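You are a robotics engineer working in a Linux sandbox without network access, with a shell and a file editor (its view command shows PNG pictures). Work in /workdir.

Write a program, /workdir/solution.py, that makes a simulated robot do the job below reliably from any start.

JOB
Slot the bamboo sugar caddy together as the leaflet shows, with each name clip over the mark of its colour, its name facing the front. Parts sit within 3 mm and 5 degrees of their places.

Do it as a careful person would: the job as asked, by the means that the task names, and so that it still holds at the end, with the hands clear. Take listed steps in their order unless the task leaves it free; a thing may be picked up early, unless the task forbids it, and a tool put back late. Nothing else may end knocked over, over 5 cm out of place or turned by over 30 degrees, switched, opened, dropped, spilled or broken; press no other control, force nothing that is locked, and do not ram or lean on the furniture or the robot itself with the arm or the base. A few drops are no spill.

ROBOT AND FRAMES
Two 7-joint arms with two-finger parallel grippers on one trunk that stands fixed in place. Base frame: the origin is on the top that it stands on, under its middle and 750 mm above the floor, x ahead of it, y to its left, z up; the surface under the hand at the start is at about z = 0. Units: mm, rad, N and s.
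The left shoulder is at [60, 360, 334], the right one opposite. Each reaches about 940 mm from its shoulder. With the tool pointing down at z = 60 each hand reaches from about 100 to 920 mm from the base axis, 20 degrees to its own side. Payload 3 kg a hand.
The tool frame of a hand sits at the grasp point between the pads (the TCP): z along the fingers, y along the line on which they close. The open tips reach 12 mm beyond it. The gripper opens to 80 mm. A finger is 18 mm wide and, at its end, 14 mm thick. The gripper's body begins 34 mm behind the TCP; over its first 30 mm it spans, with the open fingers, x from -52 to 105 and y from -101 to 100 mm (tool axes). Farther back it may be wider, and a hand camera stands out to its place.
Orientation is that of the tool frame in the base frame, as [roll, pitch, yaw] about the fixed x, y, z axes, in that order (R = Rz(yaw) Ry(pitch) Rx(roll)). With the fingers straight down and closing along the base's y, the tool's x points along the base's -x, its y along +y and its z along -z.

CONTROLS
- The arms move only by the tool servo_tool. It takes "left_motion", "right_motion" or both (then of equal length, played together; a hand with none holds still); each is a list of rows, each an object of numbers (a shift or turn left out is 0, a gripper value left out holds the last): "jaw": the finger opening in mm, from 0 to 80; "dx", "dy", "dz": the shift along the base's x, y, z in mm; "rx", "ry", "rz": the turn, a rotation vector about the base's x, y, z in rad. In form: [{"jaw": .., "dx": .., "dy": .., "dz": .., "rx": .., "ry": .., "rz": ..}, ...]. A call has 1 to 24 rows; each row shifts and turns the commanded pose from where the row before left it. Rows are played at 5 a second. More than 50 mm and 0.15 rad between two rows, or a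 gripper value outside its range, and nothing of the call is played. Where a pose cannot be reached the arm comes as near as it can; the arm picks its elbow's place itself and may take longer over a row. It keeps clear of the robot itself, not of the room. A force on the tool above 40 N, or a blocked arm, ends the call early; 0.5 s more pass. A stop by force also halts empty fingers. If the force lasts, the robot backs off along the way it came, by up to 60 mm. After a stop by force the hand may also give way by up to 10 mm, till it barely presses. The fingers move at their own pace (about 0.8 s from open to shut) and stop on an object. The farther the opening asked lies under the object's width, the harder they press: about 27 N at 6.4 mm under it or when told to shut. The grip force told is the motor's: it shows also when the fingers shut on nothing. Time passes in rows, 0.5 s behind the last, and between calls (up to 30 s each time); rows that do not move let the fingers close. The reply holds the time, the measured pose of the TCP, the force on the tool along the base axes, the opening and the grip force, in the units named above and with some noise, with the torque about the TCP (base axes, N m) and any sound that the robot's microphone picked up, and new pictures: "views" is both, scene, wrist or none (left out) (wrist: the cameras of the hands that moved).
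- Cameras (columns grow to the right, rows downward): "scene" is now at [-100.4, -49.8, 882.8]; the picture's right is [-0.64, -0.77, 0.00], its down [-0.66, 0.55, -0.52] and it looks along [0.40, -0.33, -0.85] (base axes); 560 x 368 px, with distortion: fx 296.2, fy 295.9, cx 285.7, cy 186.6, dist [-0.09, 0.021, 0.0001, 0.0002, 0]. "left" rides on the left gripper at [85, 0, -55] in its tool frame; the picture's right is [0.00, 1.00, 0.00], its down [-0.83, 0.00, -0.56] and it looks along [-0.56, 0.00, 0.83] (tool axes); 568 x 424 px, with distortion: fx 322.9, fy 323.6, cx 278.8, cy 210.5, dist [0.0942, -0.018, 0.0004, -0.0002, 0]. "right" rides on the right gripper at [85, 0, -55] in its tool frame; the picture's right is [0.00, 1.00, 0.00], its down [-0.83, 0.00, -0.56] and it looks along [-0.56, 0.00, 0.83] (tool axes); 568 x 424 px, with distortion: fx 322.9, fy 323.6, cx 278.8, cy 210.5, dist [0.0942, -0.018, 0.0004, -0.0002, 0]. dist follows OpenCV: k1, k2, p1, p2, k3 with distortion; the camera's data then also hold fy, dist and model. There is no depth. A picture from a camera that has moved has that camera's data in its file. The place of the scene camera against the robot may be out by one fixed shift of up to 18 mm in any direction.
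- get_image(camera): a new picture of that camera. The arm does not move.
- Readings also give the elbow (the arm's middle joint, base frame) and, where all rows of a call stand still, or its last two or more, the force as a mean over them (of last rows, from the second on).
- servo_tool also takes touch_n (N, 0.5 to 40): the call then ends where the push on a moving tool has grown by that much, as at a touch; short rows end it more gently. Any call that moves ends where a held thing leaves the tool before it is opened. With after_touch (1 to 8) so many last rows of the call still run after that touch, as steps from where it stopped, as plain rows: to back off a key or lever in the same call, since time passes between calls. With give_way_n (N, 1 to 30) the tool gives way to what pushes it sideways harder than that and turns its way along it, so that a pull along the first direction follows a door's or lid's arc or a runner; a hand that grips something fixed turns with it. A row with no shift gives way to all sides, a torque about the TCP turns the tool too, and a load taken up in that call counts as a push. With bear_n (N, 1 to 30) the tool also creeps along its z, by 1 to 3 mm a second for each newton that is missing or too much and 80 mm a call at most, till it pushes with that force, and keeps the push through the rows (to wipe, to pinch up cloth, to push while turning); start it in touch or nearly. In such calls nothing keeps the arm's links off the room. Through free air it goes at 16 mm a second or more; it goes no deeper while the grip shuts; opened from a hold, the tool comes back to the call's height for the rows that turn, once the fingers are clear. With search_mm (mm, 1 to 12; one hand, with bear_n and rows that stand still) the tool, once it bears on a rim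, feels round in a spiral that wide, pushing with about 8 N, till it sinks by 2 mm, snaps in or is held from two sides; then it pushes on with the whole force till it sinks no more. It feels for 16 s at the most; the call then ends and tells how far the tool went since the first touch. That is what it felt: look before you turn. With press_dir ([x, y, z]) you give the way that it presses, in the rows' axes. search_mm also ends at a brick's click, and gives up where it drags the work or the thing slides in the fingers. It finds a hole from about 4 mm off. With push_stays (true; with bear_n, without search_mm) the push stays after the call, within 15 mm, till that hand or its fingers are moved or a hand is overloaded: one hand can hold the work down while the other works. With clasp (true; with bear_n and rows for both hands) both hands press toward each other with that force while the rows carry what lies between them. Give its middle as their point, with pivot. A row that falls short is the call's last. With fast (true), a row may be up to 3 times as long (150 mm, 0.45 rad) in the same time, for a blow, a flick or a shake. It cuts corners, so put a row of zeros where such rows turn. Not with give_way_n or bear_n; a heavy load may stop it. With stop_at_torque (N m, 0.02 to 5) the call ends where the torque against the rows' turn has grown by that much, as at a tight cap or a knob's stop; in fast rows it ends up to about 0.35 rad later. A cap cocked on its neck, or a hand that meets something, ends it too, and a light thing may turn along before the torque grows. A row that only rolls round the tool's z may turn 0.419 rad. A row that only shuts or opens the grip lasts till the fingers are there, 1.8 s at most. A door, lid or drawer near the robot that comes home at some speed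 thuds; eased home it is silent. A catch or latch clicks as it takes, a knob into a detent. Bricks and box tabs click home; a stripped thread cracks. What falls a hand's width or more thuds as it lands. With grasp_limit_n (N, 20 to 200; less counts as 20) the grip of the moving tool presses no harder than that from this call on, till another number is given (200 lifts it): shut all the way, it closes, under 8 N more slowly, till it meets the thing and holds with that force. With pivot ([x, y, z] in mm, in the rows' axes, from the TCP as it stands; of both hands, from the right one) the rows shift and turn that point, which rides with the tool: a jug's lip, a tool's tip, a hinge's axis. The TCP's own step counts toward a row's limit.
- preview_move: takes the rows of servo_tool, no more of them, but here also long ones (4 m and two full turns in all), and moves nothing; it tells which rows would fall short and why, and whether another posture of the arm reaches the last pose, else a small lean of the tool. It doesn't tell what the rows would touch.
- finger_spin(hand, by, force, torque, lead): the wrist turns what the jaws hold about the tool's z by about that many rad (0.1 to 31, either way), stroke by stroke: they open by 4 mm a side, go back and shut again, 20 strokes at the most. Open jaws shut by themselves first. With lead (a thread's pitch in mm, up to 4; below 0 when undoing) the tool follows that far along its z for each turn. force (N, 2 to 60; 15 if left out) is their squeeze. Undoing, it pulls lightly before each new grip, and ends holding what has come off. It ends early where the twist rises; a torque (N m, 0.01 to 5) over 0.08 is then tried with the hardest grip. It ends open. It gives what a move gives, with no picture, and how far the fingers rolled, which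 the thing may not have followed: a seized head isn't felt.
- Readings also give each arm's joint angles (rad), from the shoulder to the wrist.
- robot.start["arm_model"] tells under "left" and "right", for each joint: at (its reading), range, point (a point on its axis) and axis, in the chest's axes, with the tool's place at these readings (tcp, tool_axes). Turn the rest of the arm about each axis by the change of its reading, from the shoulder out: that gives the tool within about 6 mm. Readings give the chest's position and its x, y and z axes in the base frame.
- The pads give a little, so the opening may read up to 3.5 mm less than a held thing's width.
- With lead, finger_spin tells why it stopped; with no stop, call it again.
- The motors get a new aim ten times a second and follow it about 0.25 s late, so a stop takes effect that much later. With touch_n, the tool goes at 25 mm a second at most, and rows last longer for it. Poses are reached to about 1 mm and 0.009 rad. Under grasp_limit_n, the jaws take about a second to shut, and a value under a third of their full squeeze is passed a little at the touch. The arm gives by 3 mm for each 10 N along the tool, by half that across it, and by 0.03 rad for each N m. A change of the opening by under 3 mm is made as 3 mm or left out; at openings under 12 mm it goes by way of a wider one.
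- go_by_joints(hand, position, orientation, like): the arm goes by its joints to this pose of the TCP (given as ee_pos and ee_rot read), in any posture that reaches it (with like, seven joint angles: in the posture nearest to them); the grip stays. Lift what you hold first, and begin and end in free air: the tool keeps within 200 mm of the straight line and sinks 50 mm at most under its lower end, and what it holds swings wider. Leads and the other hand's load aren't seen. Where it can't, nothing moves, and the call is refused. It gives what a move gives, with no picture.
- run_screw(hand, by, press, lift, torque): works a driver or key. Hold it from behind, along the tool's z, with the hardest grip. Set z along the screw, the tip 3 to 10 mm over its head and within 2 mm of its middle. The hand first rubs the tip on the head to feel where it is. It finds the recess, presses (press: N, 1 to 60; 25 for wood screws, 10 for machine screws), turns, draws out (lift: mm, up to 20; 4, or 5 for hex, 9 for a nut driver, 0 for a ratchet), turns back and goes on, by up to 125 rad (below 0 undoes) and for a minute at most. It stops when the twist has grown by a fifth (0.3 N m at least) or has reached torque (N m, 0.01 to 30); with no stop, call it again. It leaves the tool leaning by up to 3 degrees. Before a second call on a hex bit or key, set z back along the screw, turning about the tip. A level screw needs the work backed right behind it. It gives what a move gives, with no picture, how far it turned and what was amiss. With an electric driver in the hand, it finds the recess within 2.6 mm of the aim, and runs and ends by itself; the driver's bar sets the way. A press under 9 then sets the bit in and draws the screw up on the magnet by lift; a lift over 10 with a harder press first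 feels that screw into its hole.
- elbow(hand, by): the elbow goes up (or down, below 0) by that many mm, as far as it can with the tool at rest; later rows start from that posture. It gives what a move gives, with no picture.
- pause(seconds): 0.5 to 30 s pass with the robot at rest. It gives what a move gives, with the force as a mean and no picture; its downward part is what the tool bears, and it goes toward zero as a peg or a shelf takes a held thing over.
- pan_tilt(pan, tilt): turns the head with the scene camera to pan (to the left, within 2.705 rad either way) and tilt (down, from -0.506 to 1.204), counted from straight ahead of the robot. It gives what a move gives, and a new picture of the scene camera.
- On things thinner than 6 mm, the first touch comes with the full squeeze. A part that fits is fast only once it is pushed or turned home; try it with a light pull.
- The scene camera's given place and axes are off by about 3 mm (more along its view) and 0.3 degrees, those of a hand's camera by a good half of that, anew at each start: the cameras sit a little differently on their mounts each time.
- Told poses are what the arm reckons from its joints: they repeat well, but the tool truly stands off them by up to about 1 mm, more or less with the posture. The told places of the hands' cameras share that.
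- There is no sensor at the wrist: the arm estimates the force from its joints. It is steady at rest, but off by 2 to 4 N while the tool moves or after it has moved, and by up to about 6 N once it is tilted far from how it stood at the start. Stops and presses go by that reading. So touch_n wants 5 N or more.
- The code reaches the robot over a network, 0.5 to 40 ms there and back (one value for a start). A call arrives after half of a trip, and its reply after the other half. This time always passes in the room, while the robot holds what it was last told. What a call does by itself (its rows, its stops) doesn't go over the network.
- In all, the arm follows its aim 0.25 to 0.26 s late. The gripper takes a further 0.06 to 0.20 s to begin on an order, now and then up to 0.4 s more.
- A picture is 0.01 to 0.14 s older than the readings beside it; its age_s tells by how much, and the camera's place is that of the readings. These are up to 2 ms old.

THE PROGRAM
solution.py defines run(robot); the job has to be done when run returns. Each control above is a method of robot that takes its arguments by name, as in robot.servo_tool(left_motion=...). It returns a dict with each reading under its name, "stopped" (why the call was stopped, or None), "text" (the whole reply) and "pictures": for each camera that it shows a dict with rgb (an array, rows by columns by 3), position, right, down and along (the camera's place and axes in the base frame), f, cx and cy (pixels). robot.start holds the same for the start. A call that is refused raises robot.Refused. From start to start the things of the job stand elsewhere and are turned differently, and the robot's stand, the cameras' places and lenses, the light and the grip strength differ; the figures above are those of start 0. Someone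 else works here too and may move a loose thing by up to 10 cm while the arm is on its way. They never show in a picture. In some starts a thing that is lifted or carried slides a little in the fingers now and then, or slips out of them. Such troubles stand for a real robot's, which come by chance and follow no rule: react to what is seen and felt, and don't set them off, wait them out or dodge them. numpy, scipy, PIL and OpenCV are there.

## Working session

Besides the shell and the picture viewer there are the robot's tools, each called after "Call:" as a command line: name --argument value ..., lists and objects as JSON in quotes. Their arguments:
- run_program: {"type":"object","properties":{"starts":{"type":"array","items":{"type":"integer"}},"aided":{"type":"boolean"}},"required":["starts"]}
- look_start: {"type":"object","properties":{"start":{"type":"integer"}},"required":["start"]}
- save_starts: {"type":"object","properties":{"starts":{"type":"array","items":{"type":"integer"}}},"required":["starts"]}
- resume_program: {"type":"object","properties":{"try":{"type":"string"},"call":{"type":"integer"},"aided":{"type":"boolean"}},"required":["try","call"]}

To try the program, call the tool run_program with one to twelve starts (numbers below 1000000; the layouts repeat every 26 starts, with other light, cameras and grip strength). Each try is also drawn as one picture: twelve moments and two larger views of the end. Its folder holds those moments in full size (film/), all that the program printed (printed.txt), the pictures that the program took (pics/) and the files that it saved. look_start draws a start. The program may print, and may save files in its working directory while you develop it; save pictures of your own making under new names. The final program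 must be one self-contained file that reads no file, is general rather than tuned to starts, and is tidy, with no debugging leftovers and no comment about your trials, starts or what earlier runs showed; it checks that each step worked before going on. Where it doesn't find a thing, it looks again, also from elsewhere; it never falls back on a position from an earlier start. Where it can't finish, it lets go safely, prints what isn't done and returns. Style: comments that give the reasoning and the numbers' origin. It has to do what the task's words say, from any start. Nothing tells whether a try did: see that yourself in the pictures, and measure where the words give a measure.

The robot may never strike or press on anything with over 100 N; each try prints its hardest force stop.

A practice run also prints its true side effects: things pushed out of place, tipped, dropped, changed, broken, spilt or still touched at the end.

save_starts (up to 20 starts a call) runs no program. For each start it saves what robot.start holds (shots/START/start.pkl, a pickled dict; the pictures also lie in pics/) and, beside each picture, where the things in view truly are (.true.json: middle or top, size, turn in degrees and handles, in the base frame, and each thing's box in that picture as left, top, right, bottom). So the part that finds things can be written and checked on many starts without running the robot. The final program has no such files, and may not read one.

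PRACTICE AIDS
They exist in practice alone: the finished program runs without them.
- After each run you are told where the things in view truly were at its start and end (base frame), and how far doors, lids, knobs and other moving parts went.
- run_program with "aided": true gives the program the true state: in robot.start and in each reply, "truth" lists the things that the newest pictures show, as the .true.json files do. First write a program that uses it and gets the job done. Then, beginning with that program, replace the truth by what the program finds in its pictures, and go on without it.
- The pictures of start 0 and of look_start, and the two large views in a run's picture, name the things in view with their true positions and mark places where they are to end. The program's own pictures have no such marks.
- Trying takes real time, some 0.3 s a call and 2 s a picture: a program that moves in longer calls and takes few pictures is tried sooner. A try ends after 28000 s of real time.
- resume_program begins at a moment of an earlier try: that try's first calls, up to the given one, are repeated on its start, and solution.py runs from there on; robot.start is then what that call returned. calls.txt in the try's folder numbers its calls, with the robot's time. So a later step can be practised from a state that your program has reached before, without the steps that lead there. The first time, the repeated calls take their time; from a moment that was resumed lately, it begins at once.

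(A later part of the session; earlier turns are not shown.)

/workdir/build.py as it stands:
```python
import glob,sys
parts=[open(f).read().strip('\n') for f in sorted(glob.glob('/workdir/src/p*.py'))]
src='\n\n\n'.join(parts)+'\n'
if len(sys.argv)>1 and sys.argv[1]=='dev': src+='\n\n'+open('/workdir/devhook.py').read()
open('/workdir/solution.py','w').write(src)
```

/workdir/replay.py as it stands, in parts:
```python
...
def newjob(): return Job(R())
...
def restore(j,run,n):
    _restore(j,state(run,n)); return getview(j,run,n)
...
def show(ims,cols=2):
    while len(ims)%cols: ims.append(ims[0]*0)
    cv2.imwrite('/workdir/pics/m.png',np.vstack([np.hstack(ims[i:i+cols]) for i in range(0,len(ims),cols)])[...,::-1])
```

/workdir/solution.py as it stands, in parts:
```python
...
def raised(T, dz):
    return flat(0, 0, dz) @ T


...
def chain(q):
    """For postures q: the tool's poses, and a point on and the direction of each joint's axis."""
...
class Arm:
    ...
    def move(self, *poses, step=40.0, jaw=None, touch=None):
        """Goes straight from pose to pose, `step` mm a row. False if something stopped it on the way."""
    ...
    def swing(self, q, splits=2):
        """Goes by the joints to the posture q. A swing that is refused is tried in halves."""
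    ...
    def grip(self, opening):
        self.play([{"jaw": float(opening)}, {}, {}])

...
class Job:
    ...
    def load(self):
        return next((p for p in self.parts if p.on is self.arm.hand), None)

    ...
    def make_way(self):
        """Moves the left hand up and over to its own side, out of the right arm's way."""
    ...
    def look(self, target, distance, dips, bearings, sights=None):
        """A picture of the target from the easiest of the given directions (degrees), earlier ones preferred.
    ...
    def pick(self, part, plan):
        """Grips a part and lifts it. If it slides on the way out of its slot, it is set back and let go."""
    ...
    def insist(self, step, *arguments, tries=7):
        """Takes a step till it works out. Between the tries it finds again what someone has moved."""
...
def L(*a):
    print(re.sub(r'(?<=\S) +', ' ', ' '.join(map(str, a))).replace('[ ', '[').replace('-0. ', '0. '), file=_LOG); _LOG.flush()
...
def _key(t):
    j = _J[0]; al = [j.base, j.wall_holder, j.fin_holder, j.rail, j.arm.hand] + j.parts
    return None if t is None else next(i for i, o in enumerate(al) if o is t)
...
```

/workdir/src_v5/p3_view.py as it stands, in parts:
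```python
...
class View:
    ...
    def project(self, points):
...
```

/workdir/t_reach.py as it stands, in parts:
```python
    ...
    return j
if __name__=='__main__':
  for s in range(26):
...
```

```bash
cd /workdir && cp -r src src_v6 && python3 - <<'E'
import json,glob,cv2
f=sorted(glob.glob('shots/0/pics/*right*.true.json'))[0]
d=json.load(open(f)); print(json.dumps(d if isinstance(d,list) else d)[:900])
print(cv2.__version__, hasattr(cv2,'createLineSegmentDetector'))
E
cat > drops.py <<'E'
# ---- development only: lets parts fall in mid-carry, and photographs where they come to rest
def _drop(j, part, plan, f):
    arm = j.arm; a, b = arm.q, plan.place
    j.make_way()
    if f > 0.12: arm.swing(a + (b - a) * (f - 0.1))
    T = chain(a + (b - a) * min(f + 0.1, 1))[0]
    T[2, 3] = max(T[2, 3], arm.aim[2, 3] - 5)
    where = part.T[:3, 3].copy()
    arm.move(T, step=25, jaw=arm.width + 6)
    return where
def _work(j):
    rng = np.random.default_rng(int(abs(j.robot.start['right_ee_pos'][0] * 1000 + j.robot.start['left_ee_pos'][1] * 77)) + SEED)
    j.insist(j.survey)
    k = KS[rng.integers(len(KS))]
    plates = [*j.fins, *j.walls, j.sign]
    for part in plates[:k]: j.insist(j.fit_in, part)
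    if k == 7: j.insist(j.read_marks)
    for part in (j.fins if k < 3 else plates[k:] if k < 7 else j.clips):
        try:
            plan = j.plan(part)
            if not plan.grip: continue
            j.pick(part, plan)
        except Trouble as e:
            print('skip', part.name, e); j.arm.grip(20); j.arm.move(raised(j.arm.aim, 100)); continue
        f = rng.uniform(0.05, 0.2) if rng.random() < 0.6 else rng.uniform(0.2, 1)
        at = _drop(j, part, plan, f)
        j.scene.things.remove(part); part.on = None
        j.arm.grip(0); ns = []
        for b in (0, 90, 180, 270):
            try: v = j.look((at[0], at[1], 30), 380 if k < 7 else 300, (65, 73), b + np.array([0, 25, -25])); ns.append(v.n)
            except Trouble: pass
        m = [x for x in j.robot.truth if x['name'].split()[-1] in part.name.split() and (part.name.split()[-1] != 'wall' or x['name'] == part.name)]
        x = min(m, key=lambda x: norm(np.array(x['centre'][:2]) - at[:2])) if m else {}
        L('DROP', _key(part), ns, at[:2].round().tolist(), part.name, f'f {f:.2f}', {q: x.get(q) for q in ('centre', 'tilt', 'turn')})
Job.work = _work
E
python3 build.py dev && echo "SEED=1; KS=[0,3,3,3,7]" >> solution.py && cat drops.py >> solution.py
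```

```text
{"time_s": 0.0, "things": [{"name": "caddy base", "centre": [276.0, -513.0, 84.0], "size": [242.0, 194.0, 151.0], "yaw": 88.0, "tilt": 0, "foot_top_z": [8.0, 159.0], "box": [108, -12, 544, 89]}, {"name": "stepped fin", "centre": [280.0, -719.0, 71.0], "size": [190.0, 5.0, 111.0], "yaw": 178.0, "tilt": 0, "foot_top_z": [15.0, 126.0], "box": [-24, -14, 50, 85]}, {"name": "low cross wall", "centre": [430.0, -228.0, 38.0], "size": [230.0, 5.0, 50.0], "yaw": 88.0, "tilt": 0, "foot_top_z": [13.0, 63.0], "box": [499, 126, 575, 153]}, {"name": "middle cross wall", "centre": [280.0, -223.0, 51.0], "size": [230.0, 5.0, 75.0], "yaw": 88.0, "tilt": 0, "foot_top_z": [13.0, 88.0]}, {"name": "high cross wall", "centre": [200.0, -221.0, 63.0], "size": [230.0, 5.0, 100.0], "yaw": 88.0, "tilt": 0, "foot_top_z": [13.0, 113.0]}, {"name": "header sign", "centre": [360.0, -226.0, 40.0], "size": [262.0, 5.0, 5
4.12.0 True
```

```bash
cd /workdir && sed -i "s/('centre', 'tilt', 'turn')/('centre', 'tilt', 'yaw', 'foot_top_z')/" drops.py && python3 build.py dev && echo "SEED=1; KS=[0,3,3,3,7]" >> solution.py && cat drops.py >> solution.py && python3 -m py_compile solution.py
```

```text
(no output)
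```

Call:
run_program --starts '[27,28,30,31,32,33,34,35,36,79]' --aided true

```text
start 27: the program ran to its end; ended at 350 s after 217 calls; force stops 0; side effects: wall high is still touched; picture: runs/026_start27/film.png
truly, at the start (base frame, mm): caddy base middle [325.0, -464.0, 84.0], turned 91.0 degrees; stepped fin middle [343.0, -799.0, 71.0], turned -179.0 degrees; stepped fin middle [341.0, -734.0, 71.0], turned -179.0 degrees; stepped fin middle [340.0, -669.0, 71.0], turned -179.0 degrees; low cross wall middle [463.0, -171.0, 38.0], turned 91.0 degrees; middle cross wall middle [313.0, -174.0, 51.0], turned 91.0 degrees; high cross wall middle [233.0, -176.0, 63.0], turned 91.0 degrees; header sign middle [393.0, -173.0, 40.0], turned 91.0 degrees; name clip middle [489.0, -445.0, 39.0], turned 91.0 degrees; name clip middle [493.0, -585.0, 39.0], turned 91.0 degrees; name clip middle [488.0, -375.0, 39.0], turned 91.0 degrees; name clip middle [491.0, -515.0, 39.0], turned 91.0 degrees; leaflet middle [-7.0, -700.0, 133.0], turned 79.0 degrees; fin holder middle [341.0, -734.0, 17.0], turned 91.0 degrees; wall holder middle [348.0, -174.0, 17.0], turned 91.0 degrees
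truly, at the end (base frame, mm): caddy base middle [325.0, -464.0, 84.0], turned 91.0 degrees; stepped fin middle [327.0, -523.0, 69.0], turned -179.0 degrees; stepped fin middle [326.0, -464.0, 69.0], turned -179.0 degrees; stepped fin middle [324.0, -406.0, 69.0], turned -179.0 degrees; low cross wall middle [416.0, -444.0, 99.0], turned 91.0 degrees; middle cross wall middle [335.0, -219.0, 29.0], turned 85.0 degrees; high cross wall middle [214.0, -259.0, 68.0], turned 77.0 degrees; header sign middle [387.0, -200.0, 53.0], turned 85.0 degrees; name clip middle [490.0, -445.0, 39.0], turned 91.0 degrees; name clip middle [493.0, -585.0, 39.0], turned 91.0 degrees; name clip middle [488.0, -375.0, 39.0], turned 91.0 degrees; name clip middle [491.0, -515.0, 39.0], turned 91.0 degrees; wall holder middle [348.0, -174.0, 17.0], turned 91.0 degrees
Not in place: high cross wall, middle cross wall, low cross wall, header sign, name clip, name clip, name clip, name clip.
calls 217 t 349.8 cpu 74

start 28: the program ran to its end; ended at 341 s after 205 calls; force stops 0; side effects: none; picture: runs/026_start28/film.png
truly, at the start (base frame, mm): caddy base middle [361.0, -514.0, 84.0], turned 91.0 degrees; stepped fin middle [374.0, -849.0, 71.0], turned -179.0 degrees; stepped fin middle [373.0, -784.0, 71.0], turned -179.0 degrees; stepped fin middle [373.0, -719.0, 71.0], turned -179.0 degrees; low cross wall middle [503.0, -223.0, 38.0], turned 91.0 degrees; middle cross wall middle [353.0, -225.0, 51.0], turned 91.0 degrees; high cross wall middle [273.0, -225.0, 63.0], turned 91.0 degrees; header sign middle [433.0, -224.0, 40.0], turned 91.0 degrees; name clip middle [526.0, -498.0, 39.0], turned 91.0 degrees; name clip middle [527.0, -638.0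, 39.0], turned 91.0 degrees; name clip middle [525.0, -428.0, 39.0], turned 91.0 degrees; name clip middle [526.0, -568.0, 39.0], turned 91.0 degrees; long grey board middle [391.0, -514.0, 4.0], turned 91.0 degrees; clip rail middle [526.0, -533.0, 28.0], turned 91.0 degrees; wall holder middle [388.0, -224.0, 17.0], turned 91.0 degrees; fin holder middle [373.0, -784.0, 17.0], turned 91.0 degrees
truly, at the end (base frame, mm): caddy base middle [361.0, -514.0, 84.0], turned 91.0 degrees; stepped fin middle [361.0, -573.0, 69.0], turned -179.0 degrees; stepped fin middle [361.0, -514.0, 69.0], turned -180.0 degrees; stepped fin middle [360.0, -456.0, 69.0], turned -179.0 degrees; low cross wall middle [578.0, -202.0, 12.0], turned 149.0 degrees; middle cross wall middle [356.0, -293.0, 52.0], turned 35.0 degrees; high cross wall middle [560.0, -350.0, 32.0], turned 13.0 degrees; header sign middle [432.0, -224.0, 40.0], turned 91.0 degrees; name clip middle [533.0, -498.0, 39.0], turned 88.0 degrees; name clip middle [527.0, -638.0, 39.0], turned 88.0 degrees; name clip middle [535.0, -437.0, 39.0], turned 88.0 degrees; name clip middle [530.0, -568.0, 39.0], turned 88.0 degrees; wall holder middle [388.0, -224.0, 17.0], turned 91.0 degrees; long grey board middle [391.0, -514.0, 4.0], turned 91.0 degrees; clip rail middle [531.0, -533.0, 28.0], turned 88.0 degrees
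skip header sign it does not stand where it did
Not in place: high cross wall, middle cross wall, low cross wall, header sign, name clip, name clip, name clip, name clip.
calls 205 t 341.1 cpu 71

start 30: the program ran to its end; ended at 334 s after 199 calls; force stops 0; side effects: none; picture: runs/026_start30/film.png
truly, at the start (base frame, mm): caddy base middle [380.0, -456.0, 84.0], turned 90.0 degrees; stepped fin middle [388.0, -791.0, 71.0], turned 180.0 degrees; stepped fin middle [388.0, -726.0, 71.0], turned 180.0 degrees; stepped fin middle [389.0, -661.0, 71.0], turned 180.0 degrees; low cross wall middle [527.0, -167.0, 38.0], turned 90.0 degrees; middle cross wall middle [377.0, -166.0, 51.0], turned 90.0 degrees; high cross wall middle [297.0, -165.0, 63.0], turned 90.0 degrees; header sign middle [457.0, -167.0, 40.0], turned 90.0 degrees; name clip middle [545.0, -442.0, 39.0], turned 90.0 degrees; name clip middle [544.0, -582.0, 39.0], turned 90.0 degrees; name clip middle [546.0, -372.0, 39.0], turned 90.0 degrees; name clip middle [545.0, -512.0, 39.0], turned 90.0 degrees; long grey board middle [410.0, -456.0, 4.0], turned 90.0 degrees; clip rail middle [545.0, -477.0, 28.0], turned 90.0 degrees; fin holder middle [388.0, -726.0, 17.0], turned 90.0 degrees; wall holder middle [412.0, -166.0, 17.0], turned 90.0 degrees
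truly, at the end (base frame, mm): caddy base middle [380.0, -456.0, 84.0], turned 90.0 degrees; stepped fin middle [380.0, -514.0, 69.0], turned 180.0 degrees; stepped fin middle [380.0, -456.0, 69.0], turned 180.0 degrees; stepped fin middle [381.0, -398.0, 69.0], turned 180.0 degrees; low cross wall middle [502.0, -196.0, 29.0], turned 89.0 degrees; middle cross wall middle [378.0, -166.0, 51.0], turned 90.0 degrees; high cross wall middle [321.0, -359.0, 72.0], turned 1.0 degrees; header sign middle [458.0, -167.0, 40.0], turned 90.0 degrees; name clip middle [545.0, -442.0, 39.0], turned 90.0 degrees; name clip middle [544.0, -582.0, 39.0], turned 90.0 degrees; name clip middle [546.0, -372.0, 39.0], turned 90.0 degrees; name clip middle [545.0, -512.0, 39.0], turned 90.0 degrees; wall holder middle [413.0, -166.0, 17.0], turned 90.0 degrees; long grey board middle [410.0, -456.0, 4.0], turned 90.0 degrees; clip rail middle [545.0, -477.0, 28.0], turned 90.0 degrees
skip header sign the fingers met something
Not in place: high cross wall, middle cross wall, low cross wall, header sign, name clip, name clip, name clip, name clip.
calls 199 t 333.9 cpu 72

start 31: the program ran to its end; ended at 171 s after 94 calls; force stops 0; side effects: none; picture: runs/026_start31/film.png
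truly, at the start (base frame, mm): caddy base middle [368.0, -471.0, 84.0], turned 87.0 degrees; stepped fin middle [363.0, -806.0, 71.0], turned 177.0 degrees; stepped fin middle [366.0, -741.0, 71.0], turned 177.0 degrees; stepped fin middle [369.0, -676.0, 71.0], turned 177.0 degrees; low cross wall middle [527.0, -188.0, 38.0], turned 87.0 degrees; middle cross wall middle [377.0, -181.0, 51.0], turned 87.0 degrees; high cross wall middle [297.0, -177.0, 63.0], turned 87.0 degrees; header sign middle [457.0, -185.0, 40.0], turned 87.0 degrees; name clip middle [534.0, -464.0, 39.0], turned 87.0 degrees; name clip middle [527.0, -603.0, 39.0], turned 87.0 degrees; name clip middle [537.0, -394.0, 39.0], turned 87.0 degrees; name clip middle [531.0, -534.0, 39.0], turned 87.0 degrees; long grey board middle [398.0, -472.0, 4.0], turned 87.0 degrees; wall holder middle [412.0, -183.0, 17.0], turned 87.0 degrees; clip rail middle [532.0, -499.0, 28.0], turned 87.0 degrees; fin holder middle [366.0, -741.0, 17.0], turned 87.0 degrees
truly, at the end (base frame, mm): caddy base middle [368.0, -471.0, 84.0], turned 87.0 degrees; stepped fin middle [383.0, -732.0, 29.0], turned 178.0 degrees; stepped fin middle [371.0, -549.0, 27.0], turned 160.0 degrees; stepped fin middle [400.0, -605.0, 64.0], turned 179.0 degrees; low cross wall middle [527.0, -188.0, 38.0], turned 87.0 degrees; middle cross wall middle [377.0, -181.0, 51.0], turned 87.0 degrees; high cross wall middle [297.0, -177.0, 63.0], turned 87.0 degrees; header sign middle [457.0, -185.0, 40.0], turned 87.0 degrees; name clip middle [534.0, -464.0, 39.0], turned 87.0 degrees; name clip middle [527.0, -603.0, 39.0], turned 87.0 degrees; name clip middle [537.0, -394.0, 39.0], turned 87.0 degrees; name clip middle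 [531.0, -534.0, 39.0], turned 87.0 degrees; long grey board middle [398.0, -472.0, 4.0], turned 87.0 degrees; fin holder middle [366.0, -741.0, 17.0], turned 87.0 degrees; clip rail middle [532.0, -499.0, 28.0], turned 87.0 degrees; leaflet middle [49.0, -717.0, 133.0], turned 78.0 degrees
Not in place: fin 1, fin 2, fin 3, high cross wall, middle cross wall, low cross wall, header sign, name clip, name clip, name clip, name clip.
calls 94 t 170.5 cpu 47

start 32: the program ran to its end; ended at 318 s after 198 calls; force stops 0; side effects: none; picture: runs/026_start32/film.png
truly, at the start (base frame, mm): caddy base middle [338.0, -480.0, 84.0], turned 90.0 degrees; stepped fin middle [349.0, -815.0, 71.0], turned -180.0 degrees; stepped fin middle [349.0, -750.0, 71.0], turned -180.0 degrees; stepped fin middle [349.0, -685.0, 71.0], turned -180.0 degrees; low cross wall middle [481.0, -190.0, 38.0], turned 90.0 degrees; middle cross wall middle [331.0, -190.0, 51.0], turned 90.0 degrees; high cross wall middle [251.0, -191.0, 63.0], turned 90.0 degrees; header sign middle [411.0, -190.0, 40.0], turned 90.0 degrees; name clip middle [503.0, -464.0, 39.0], turned 90.0 degrees; name clip middle [503.0, -604.0, 39.0], turned 90.0 degrees; name clip middle [502.0, -394.0, 39.0], turned 90.0 degrees; name clip middle [503.0, -534.0, 39.0], turned 90.0 degrees; clip rail middle [503.0, -499.0, 28.0], turned 90.0 degrees; long grey board middle [368.0, -480.0, 4.0], turned 90.0 degrees; wall holder middle [366.0, -190.0, 17.0], turned 90.0 degrees; fin holder middle [349.0, -750.0, 17.0], turned 90.0 degrees
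truly, at the end (base frame, mm): caddy base middle [338.0, -480.0, 84.0], turned 90.0 degrees; stepped fin middle [338.0, -538.0, 69.0], turned -179.0 degrees; stepped fin middle [338.0, -480.0, 69.0], turned -180.0 degrees; stepped fin middle [337.0, -422.0, 69.0], turned -180.0 degrees; low cross wall middle [481.0, -189.0, 38.0], turned 90.0 degrees; middle cross wall middle [351.0, -146.0, 64.0], turned 84.0 degrees; high cross wall middle [277.0, -203.0, 29.0], turned 90.0 degrees; header sign middle [411.0, -190.0, 40.0], turned 90.0 degrees; name clip middle [503.0, -464.0, 39.0], turned 90.0 degrees; name clip middle [503.0, -604.0, 39.0], turned 90.0 degrees; name clip middle [502.0, -394.0, 39.0], turned 90.0 degrees; name clip middle [503.0, -534.0, 39.0], turned 90.0 degrees; wall holder middle [366.0, -190.0, 17.0], turned 90.0 degrees; long grey board middle [368.0, -480.0, 4.0], turned 90.0 degrees; clip rail middle [503.0, -499.0, 28.0], turned 90.0 degrees
skip header sign it does not stand where it did
Not in place: high cross wall, middle cross wall, low cross wall, header sign, name clip, name clip, name clip, name clip.
calls 198 t 317.9 cpu 71

start 33: the program ran to its end; ended at 139 s after 74 calls; force stops 0; side effects: none; picture: runs/026_start33/film.png
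truly, at the start (base frame, mm): caddy base middle [338.0, -501.0, 84.0], turned 92.0 degrees; stepped fin middle [361.0, -836.0, 71.0], turned -178.0 degrees; stepped fin middle [358.0, -771.0, 71.0], turned -178.0 degrees; stepped fin middle [356.0, -706.0, 71.0], turned -178.0 degrees; low cross wall middle [473.0, -206.0, 38.0], turned 92.0 degrees; middle cross wall middle [323.0, -212.0, 51.0], turned 92.0 degrees; high cross wall middle [243.0, -215.0, 63.0], turned 92.0 degrees; header sign middle [403.0, -209.0, 40.0], turned 92.0 degrees; name clip middle [503.0, -480.0, 39.0], turned 92.0 degrees; name clip middle [508.0, -620.0, 39.0], turned 92.0 degrees; name clip middle [500.0, -410.0, 39.0], turned 92.0 degrees; name clip middle [505.0, -550.0, 39.0], turned 92.0 degrees; long grey board middle [368.0, -500.0, 4.0], turned 92.0 degrees; clip rail middle [504.0, -515.0, 28.0], turned 92.0 degrees; fin holder middle [358.0, -771.0, 17.0], turned 92.0 degrees; wall holder middle [358.0, -210.0, 17.0], turned 92.0 degrees
truly, at the end (base frame, mm): caddy base middle [338.0, -501.0, 84.0], turned 92.0 degrees; stepped fin middle [361.0, -801.0, 78.0], turned -176.0 degrees; stepped fin middle [358.0, -774.0, 71.0], turned -178.0 degrees; stepped fin middle [357.0, -739.0, 67.0], turned -179.0 degrees; low cross wall middle [473.0, -206.0, 38.0], turned 92.0 degrees; middle cross wall middle [323.0, -212.0, 51.0], turned 92.0 degrees; high cross wall middle [243.0, -215.0, 63.0], turned 92.0 degrees; header sign middle [403.0, -209.0, 40.0], turned 92.0 degrees; name clip middle [503.0, -480.0, 39.0], turned 92.0 degrees; name clip middle [508.0, -620.0, 39.0], turned 92.0 degrees; name clip middle [500.0, -410.0, 39.0], turned 92.0 degrees; name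 clip middle [505.0, -550.0, 39.0], turned 92.0 degrees; fin holder middle [358.0, -771.0, 17.0], turned 92.0 degrees; leaflet middle [44.0, -688.0, 133.0], turned 95.0 degrees; long grey board middle [368.0, -500.0, 4.0], turned 92.0 degrees; clip rail middle [504.0, -515.0, 28.0], turned 92.0 degrees
skip fin 2 it does not stand where it did
Not in place: fin 1, fin 2, fin 3, high cross wall, middle cross wall, low cross wall, header sign, name clip, name clip, name clip, name clip.
calls 74 t 139.0 cpu 47

start 34: the program ran to its end; ended at 553 s after 350 calls; force stops 0; side effects: none; picture: runs/026_start34/film.png
truly, at the start (base frame, mm): caddy base middle [362.0, -487.0, 84.0], turned 89.0 degrees; stepped fin middle [366.0, -823.0, 71.0], turned 179.0 degrees; stepped fin middle [367.0, -758.0, 71.0], turned 179.0 degrees; stepped fin middle [368.0, -693.0, 71.0], turned 179.0 degrees; low cross wall middle [512.0, -200.0, 38.0], turned 89.0 degrees; middle cross wall middle [362.0, -197.0, 51.0], turned 89.0 degrees; high cross wall middle [282.0, -196.0, 63.0], turned 89.0 degrees; header sign middle [442.0, -199.0, 40.0], turned 89.0 degrees; name clip middle [527.0, -475.0, 39.0], turned 89.0 degrees; name clip middle [525.0, -615.0, 39.0], turned 89.0 degrees; name clip middle [528.0, -405.0, 39.0], turned 89.0 degrees; name clip middle [526.0, -545.0, 39.0], turned 89.0 degrees; long grey board middle [392.0, -488.0, 4.0], turned 89.0 degrees; clip rail middle [526.0, -510.0, 28.0], turned 89.0 degrees; fin holder middle [367.0, -758.0, 17.0], turned 89.0 degrees; wall holder middle [397.0, -198.0, 17.0], turned 89.0 degrees
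truly, at the end (base frame, mm): caddy base middle [362.0, -488.0, 84.0], turned 89.0 degrees; stepped fin middle [360.0, -546.0, 69.0], turned 179.0 degrees; stepped fin middle [361.0, -488.0, 69.0], turned 179.0 degrees; stepped fin middle [363.0, -430.0, 69.0], turned 179.0 degrees; low cross wall middle [443.0, -488.0, 49.0], turned 89.0 degrees; middle cross wall middle [362.0, -488.0, 62.0], turned -91.0 degrees; high cross wall middle [280.0, -487.0, 74.0], turned -91.0 degrees; header sign middle [280.0, -486.0, 152.0], turned -91.0 degrees; name clip middle [485.0, -548.0, 14.0], turned 108.0 degrees; name clip middle [492.0, -593.0, 14.0], turned 75.0 degrees; name clip middle [401.0, -461.0, 30.0], turned 94.0 degrees; name clip middle [481.0, -491.0, 14.0], turned 120.0 degrees; clip rail middle [525.0, -510.0, 28.0], turned 89.0 degrees; long grey board middle [392.0, -488.0, 4.0], turned 89.0 degrees; fin holder middle [367.0, -757.0, 17.0], turned 89.0 degrees; wall holder middle [396.0, -198.0, 17.0], turned 89.0 degrees
Not in place: name clip, name clip, name clip, name clip.
calls 350 t 553.2 cpu 101

start 35: the program ran to its end; ended at 389 s after 239 calls; force stops 0; side effects: none; picture: runs/026_start35/film.png
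truly, at the start (base frame, mm): caddy base middle [331.0, -476.0, 84.0], turned 90.0 degrees; stepped fin middle [340.0, -746.0, 71.0], turned 180.0 degrees; stepped fin middle [340.0, -681.0, 71.0], turned 180.0 degrees; low cross wall middle [477.0, -187.0, 38.0], turned 90.0 degrees; middle cross wall middle [327.0, -186.0, 51.0], turned 90.0 degrees; high cross wall middle [247.0, -186.0, 63.0], turned 90.0 degrees; header sign middle [407.0, -187.0, 40.0], turned 90.0 degrees; name clip middle [496.0, -462.0, 39.0], turned 90.0 degrees; name clip middle [496.0, -602.0, 39.0], turned 90.0 degrees; name clip middle [496.0, -392.0, 39.0], turned 90.0 degrees; name clip middle [496.0, -532.0, 39.0], turned 90.0 degrees; clip rail middle [496.0, -497.0, 28.0], turned 90.0 degrees; long grey board middle [361.0, -476.0, 4.0], turned 90.0 degrees; fin holder middle [340.0, -746.0, 17.0], turned 90.0 degrees; wall holder middle [362.0, -186.0, 17.0], turned 90.0 degrees
truly, at the end (base frame, mm): caddy base middle [331.0, -476.0, 84.0], turned 90.0 degrees; stepped fin middle [331.0, -538.0, 69.0], turned 180.0 degrees; stepped fin middle [331.0, -476.0, 69.0], turned 180.0 degrees; stepped fin middle [331.0, -422.0, 69.0], turned 180.0 degrees; low cross wall middle [448.0, -285.0, 29.0], turned 97.0 degrees; middle cross wall middle [282.0, -293.0, 29.0], turned 12.0 degrees; high cross wall middle [278.0, -418.0, 74.0], turned 0.0 degrees; header sign middle [337.0, -387.0, 39.0], turned 0.0 degrees; name clip middle [496.0, -462.0, 39.0], turned 90.0 degrees; name clip middle [496.0, -602.0, 39.0], turned 90.0 degrees; name clip middle [496.0, -392.0, 39.0], turned 90.0 degrees; name clip middle [496.0, -532.0, 39.0], turned 90.0 degrees; wall holder middle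 [361.0, -186.0, 17.0], turned 90.0 degrees; long grey board middle [361.0, -476.0, 4.0], turned 90.0 degrees; clip rail middle [496.0, -497.0, 28.0], turned 90.0 degrees
Not in place: high cross wall, middle cross wall, low cross wall, header sign, name clip, name clip, name clip, name clip.
calls 239 t 389.3 cpu 77

start 36: the program ran to its end; ended at 577 s after 353 calls; force stops 0; side effects: none; picture: runs/026_start36/film.png
truly, at the start (base frame, mm): caddy base middle [312.0, -463.0, 84.0], turned 90.0 degrees; stepped fin middle [323.0, -798.0, 71.0], turned -180.0 degrees; stepped fin middle [323.0, -733.0, 71.0], turned -180.0 degrees; stepped fin middle [323.0, -668.0, 71.0], turned -180.0 degrees; low cross wall middle [457.0, -173.0, 38.0], turned 90.0 degrees; middle cross wall middle [307.0, -173.0, 51.0], turned 90.0 degrees; high cross wall middle [227.0, -174.0, 63.0], turned 90.0 degrees; header sign middle [387.0, -173.0, 40.0], turned 90.0 degrees; name clip middle [477.0, -448.0, 39.0], turned 90.0 degrees; name clip middle [478.0, -588.0, 39.0], turned 90.0 degrees; name clip middle [477.0, -378.0, 39.0], turned 90.0 degrees; name clip middle [478.0, -518.0, 39.0], turned 90.0 degrees; long grey board middle [342.0, -463.0, 4.0], turned 90.0 degrees; clip rail middle [477.0, -483.0, 28.0], turned 90.0 degrees; fin holder middle [323.0, -733.0, 17.0], turned 90.0 degrees; wall holder middle [342.0, -173.0, 17.0], turned 90.0 degrees
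truly, at the end (base frame, mm): caddy base middle [312.0, -463.0, 84.0], turned 90.0 degrees; stepped fin middle [313.0, -521.0, 69.0], turned -180.0 degrees; stepped fin middle [312.0, -464.0, 69.0], turned -180.0 degrees; stepped fin middle [312.0, -405.0, 69.0], turned -180.0 degrees; low cross wall middle [394.0, -463.0, 49.0], turned 90.0 degrees; middle cross wall middle [313.0, -463.0, 62.0], turned -90.0 degrees; high cross wall middle [231.0, -464.0, 74.0], turned -90.0 degrees; header sign middle [231.0, -464.0, 152.0], turned -90.0 degrees; name clip middle [418.0, -478.0, 23.0], turned 83.0 degrees; name clip middle [433.0, -555.0, 23.0], turned 88.0 degrees; name clip middle [415.0, -336.0, 23.0], turned 107.0 degrees; name clip middle [451.0, -508.0, 14.0], turned 89.0 degrees; clip rail middle [477.0, -483.0, 28.0], turned 90.0 degrees; wall holder middle [342.0, -173.0, 17.0], turned 90.0 degrees; long grey board middle [342.0, -463.0, 4.0], turned 90.0 degrees
Not in place: name clip, name clip, name clip, name clip.
calls 353 t 577.0 cpu 107

start 79: the program ran to its end; ended at 329 s after 200 calls; force stops 0; side effects: none; picture: runs/026_start79/film.png
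truly, at the start (base frame, mm): caddy base middle [325.0, -464.0, 84.0], turned 91.0 degrees; stepped fin middle [343.0, -799.0, 71.0], turned -179.0 degrees; stepped fin middle [341.0, -734.0, 71.0], turned -179.0 degrees; stepped fin middle [340.0, -669.0, 71.0], turned -179.0 degrees; low cross wall middle [463.0, -171.0, 38.0], turned 91.0 degrees; middle cross wall middle [313.0, -175.0, 51.0], turned 91.0 degrees; high cross wall middle [233.0, -177.0, 63.0], turned 91.0 degrees; header sign middle [393.0, -173.0, 40.0], turned 91.0 degrees; name clip middle [489.0, -445.0, 39.0], turned 91.0 degrees; name clip middle [493.0, -585.0, 39.0], turned 91.0 degrees; name clip middle [488.0, -375.0, 39.0], turned 91.0 degrees; name clip middle [491.0, -515.0, 39.0], turned 91.0 degrees; long grey board middle [355.0, -464.0, 4.0], turned 91.0 degrees; clip rail middle [490.0, -480.0, 28.0], turned 91.0 degrees; fin holder middle [341.0, -734.0, 17.0], turned 91.0 degrees; wall holder middle [348.0, -174.0, 17.0], turned 91.0 degrees
truly, at the end (base frame, mm): caddy base middle [325.0, -464.0, 84.0], turned 91.0 degrees; stepped fin middle [326.0, -523.0, 69.0], turned -179.0 degrees; stepped fin middle [325.0, -464.0, 69.0], turned -179.0 degrees; stepped fin middle [324.0, -406.0, 69.0], turned -179.0 degrees; low cross wall middle [464.0, -288.0, 51.0], turned 92.0 degrees; middle cross wall middle [311.0, -175.0, 51.0], turned 91.0 degrees; high cross wall middle [237.0, -190.0, 76.0], turned 85.0 degrees; header sign middle [357.0, -208.0, 29.0], turned 82.0 degrees; name clip middle [489.0, -445.0, 39.0], turned 91.0 degrees; name clip middle [493.0, -585.0, 39.0], turned 91.0 degrees; name clip middle [488.0, -375.0, 39.0], turned 91.0 degrees; name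 clip middle [491.0, -515.0, 39.0], turned 91.0 degrees; wall holder middle [348.0, -174.0, 17.0], turned 91.0 degrees
skip middle cross wall the fingers met something
Not in place: high cross wall, middle cross wall, low cross wall, header sign, name clip, name clip, name clip, name clip.
calls 200 t 328.8 cpu 76
```

```bash
cd /workdir && cat > t_drops.py <<'E'
from replay import *
import re,ast
def cases(run='026'):
    out=[]
    for f in sorted(glob.glob(f'runs/{run}_start*/log.txt')):
        for l in open(f):
            m=re.match(r'DROP (\d+) (\[.*?\]) (\[.*?\]) (.*?) f (\S+) (.*)',l)
            if m: out.append(dict(run=f.split('/')[1],key=int(m[1]),ns=eval(m[2]),at=eval(m[3]),name=m[4],f=float(m[5]),truth=eval(m[6])))
    return out
if __name__=='__main__':
    ims=[]
    for i,c in enumerate(cases()):
        print(i,c['run'][4:],c['name'],c['f'],c['ns'],c['at'],list(c['truth'].values()))
        j=newjob(); v=restore(j,c['run'],c['ns'][0]); 
        p=np.array(c['truth']['centre'] or [*c['at'],30.]); u=v.project(p)
        im=np.clip(v.rgb*220/np.percentile(v.rgb,98),0,255).astype(np.uint8)
        im=cv2.getRectSubPix(im,(280,200),tuple(map(float,u))).copy(); cv2.circle(im,(140,100),3,(255,0,0),-1); cv2.putText(im,f"{i} {c['name'][:6]}",(3,14),0,0.5,(0,255,0),1)
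        ims.append(im)
    show(ims,6)
E
python3 t_drops.py
```

```text
0 start27 high cross wall 0.37 [40, 41, 42, 43] [257.0, -273.0] [[215.0, -262.0, 69.0], 34, 75.0, [26.0, 111.0]]
1 start27 middle cross wall 0.18 [47, 48, 49, 50] [321.0, -200.0] [[335.0, -219.0, 29.0], 90, 85.0, [26.0, 31.0]]
2 start27 low cross wall 0.96 [54, 55, 56, 57] [426.0, -429.0] [[416.0, -444.0, 99.0], 0, 91.0, [74.0, 124.0]]
3 start27 header sign 0.13 [61, 62, 63, 64] [391.0, -188.0] [[387.0, -200.0, 53.0], 0, 85.0, [26.0, 80.0]]
4 start28 high cross wall 0.73 [40, 41, 42, 43] [292.0, -399.0] [[458.0, -383.0, 75.0], 103, -4.0, [30.0, 119.0]]
5 start28 middle cross wall 0.4 [47, 48, 49, 50] [380.0, -308.0] [[360.0, -295.0, 53.0], 97, 36.0, [25.0, 82.0]]
6 start28 low cross wall 0.18 [54, 55, 56, 57] [505.0, -249.0] [[578.0, -202.0, 12.0], 98, 149.0, [-22.0, 46.0]]
7 start30 high cross wall 0.76 [40, 41, 42, 43] [284.0, -337.0] [[321.0, -359.0, 72.0], 19, 1.0, [24.0, 120.0]]
8 start30 middle cross wall 0.05 [47, 48, 49, 50] [378.0, -166.0] [[378.0, -166.0, 51.0], 0, 90.0, [13.0, 88.0]]
9 start30 low cross wall 0.19 [54, 55, 56, 57] [532.0, -198.0] [[502.0, -196.0, 29.0], 90, 89.0, [26.0, 31.0]]
10 start31 fin 1 0.3 [10, 11, 12, 13] [390.0, -615.0] [[400.0, -605.0, 64.0], 0, 179.0, [8.0, 119.0]]
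11 start31 fin 2 0.85 [17, 18, 19, 20] [386.0, -532.0] [[371.0, -549.0, 27.0], 90, 160.0, [24.0, 29.0]]
12 start31 fin 3 0.57 [24, 25, 26, 27] [383.0, -675.0] [[383.0, -732.0, 29.0], 90, 178.0, [26.0, 31.0]]
13 start32 high cross wall 0.17 [40, 41, 42, 43] [262.0, -219.0] [[289.0, -203.0, 54.0], 59, 90.0, [26.0, 82.0]]
14 start32 middle cross wall 0.14 [47, 48, 49, 50] [335.0, -202.0] [[351.0, -146.0, 64.0], 0, 84.0, [26.0, 101.0]]
15 start32 low cross wall 0.06 [54, 55, 56, 57] [482.0, -190.0] [[481.0, -189.0, 38.0], 0, 90.0, [13.0, 63.0]]
16 start33 fin 1 0.12 [10, 11, 12, 13] [356.0, -706.0] [[357.0, -739.0, 67.0], 39, -179.0, [22.0, 113.0]]
17 start33 fin 3 0.1 [19, 20, 21, 22] [361.0, -836.0] [[361.0, -801.0, 78.0], 22, -176.0, [26.0, 131.0]]
18 start34 name clip 0.9 [81, 82, 83, 84] [461.0, -453.0] [[401.0, -461.0, 30.0], 90, 94.0, [24.0, 36.0]]
19 start34 name clip 0.66 [88, 89, 90, 91] [482.0, -538.0] [[485.0, -547.0, 14.0], 90, 109.0, [8.0, 20.0]]
20 start34 name clip 0.16 [95, 96, 97, 98] [522.0, -532.0] [[485.0, -550.0, 14.0], 90, 107.0, [8.0, 20.0]]
21 start34 name clip 0.21 [102, 103, 104, 105] [516.0, -603.0] [[492.0, -593.0, 14.0], 90, 75.0, [8.0, 20.0]]
22 start35 high cross wall 0.96 [45, 46, 47] [259.0, -422.0] [[264.0, -441.0, 126.0], 96, -22.0, [88.0, 165.0]]
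23 start35 middle cross wall 0.41 [51, 52, 53, 54] [351.0, -280.0] [[346.0, -294.0, 55.0], 90, 11.0, [26.0, 85.0]]
24 start35 low cross wall 0.39 [58, 59, 60, 61] [478.0, -283.0] [[451.0, -286.0, 29.0], 90, 94.0, [26.0, 31.0]]
25 start35 header sign 0.58 [65, 66, 67, 68] [325.0, -362.0] [[337.0, -387.0, 39.0], 71, 0.0, [23.0, 55.0]]
26 start36 name clip 0.27 [81, 82, 83, 84] [465.0, -569.0] [[433.0, -555.0, 23.0], 180, 88.0, [8.0, 37.0]]
27 start36 name clip 0.06 [88, 89, 90, 91] [478.0, -518.0] [[447.0, -509.0, 14.0], 90, 98.0, [8.0, 20.0]]
28 start36 name clip 0.47 [95, 96, 97, 98] [450.0, -490.0] [[451.0, -508.0, 14.0], 90, 89.0, [8.0, 20.0]]
29 start36 name clip 0.12 [102, 103, 104, 105] [476.0, -378.0] [[415.0, -336.0, 23.0], 180, 107.0, [8.0, 37.0]]
30 start79 high cross wall 0.12 [40, 41, 42, 43] [237.0, -185.0] [[237.0, -190.0, 76.0], 0, 85.0, [26.0, 126.0]]
31 start79 low cross wall 0.39 [49, 50, 51, 52] [469.0, -264.0] [[464.0, -288.0, 51.0], 0, 92.0, [26.0, 76.0]]
32 start79 header sign 0.15 [56, 57, 58, 59] [389.0, -199.0] [[357.0, -208.0, 29.0], 90, 82.0, [26.0, 31.0]]
```

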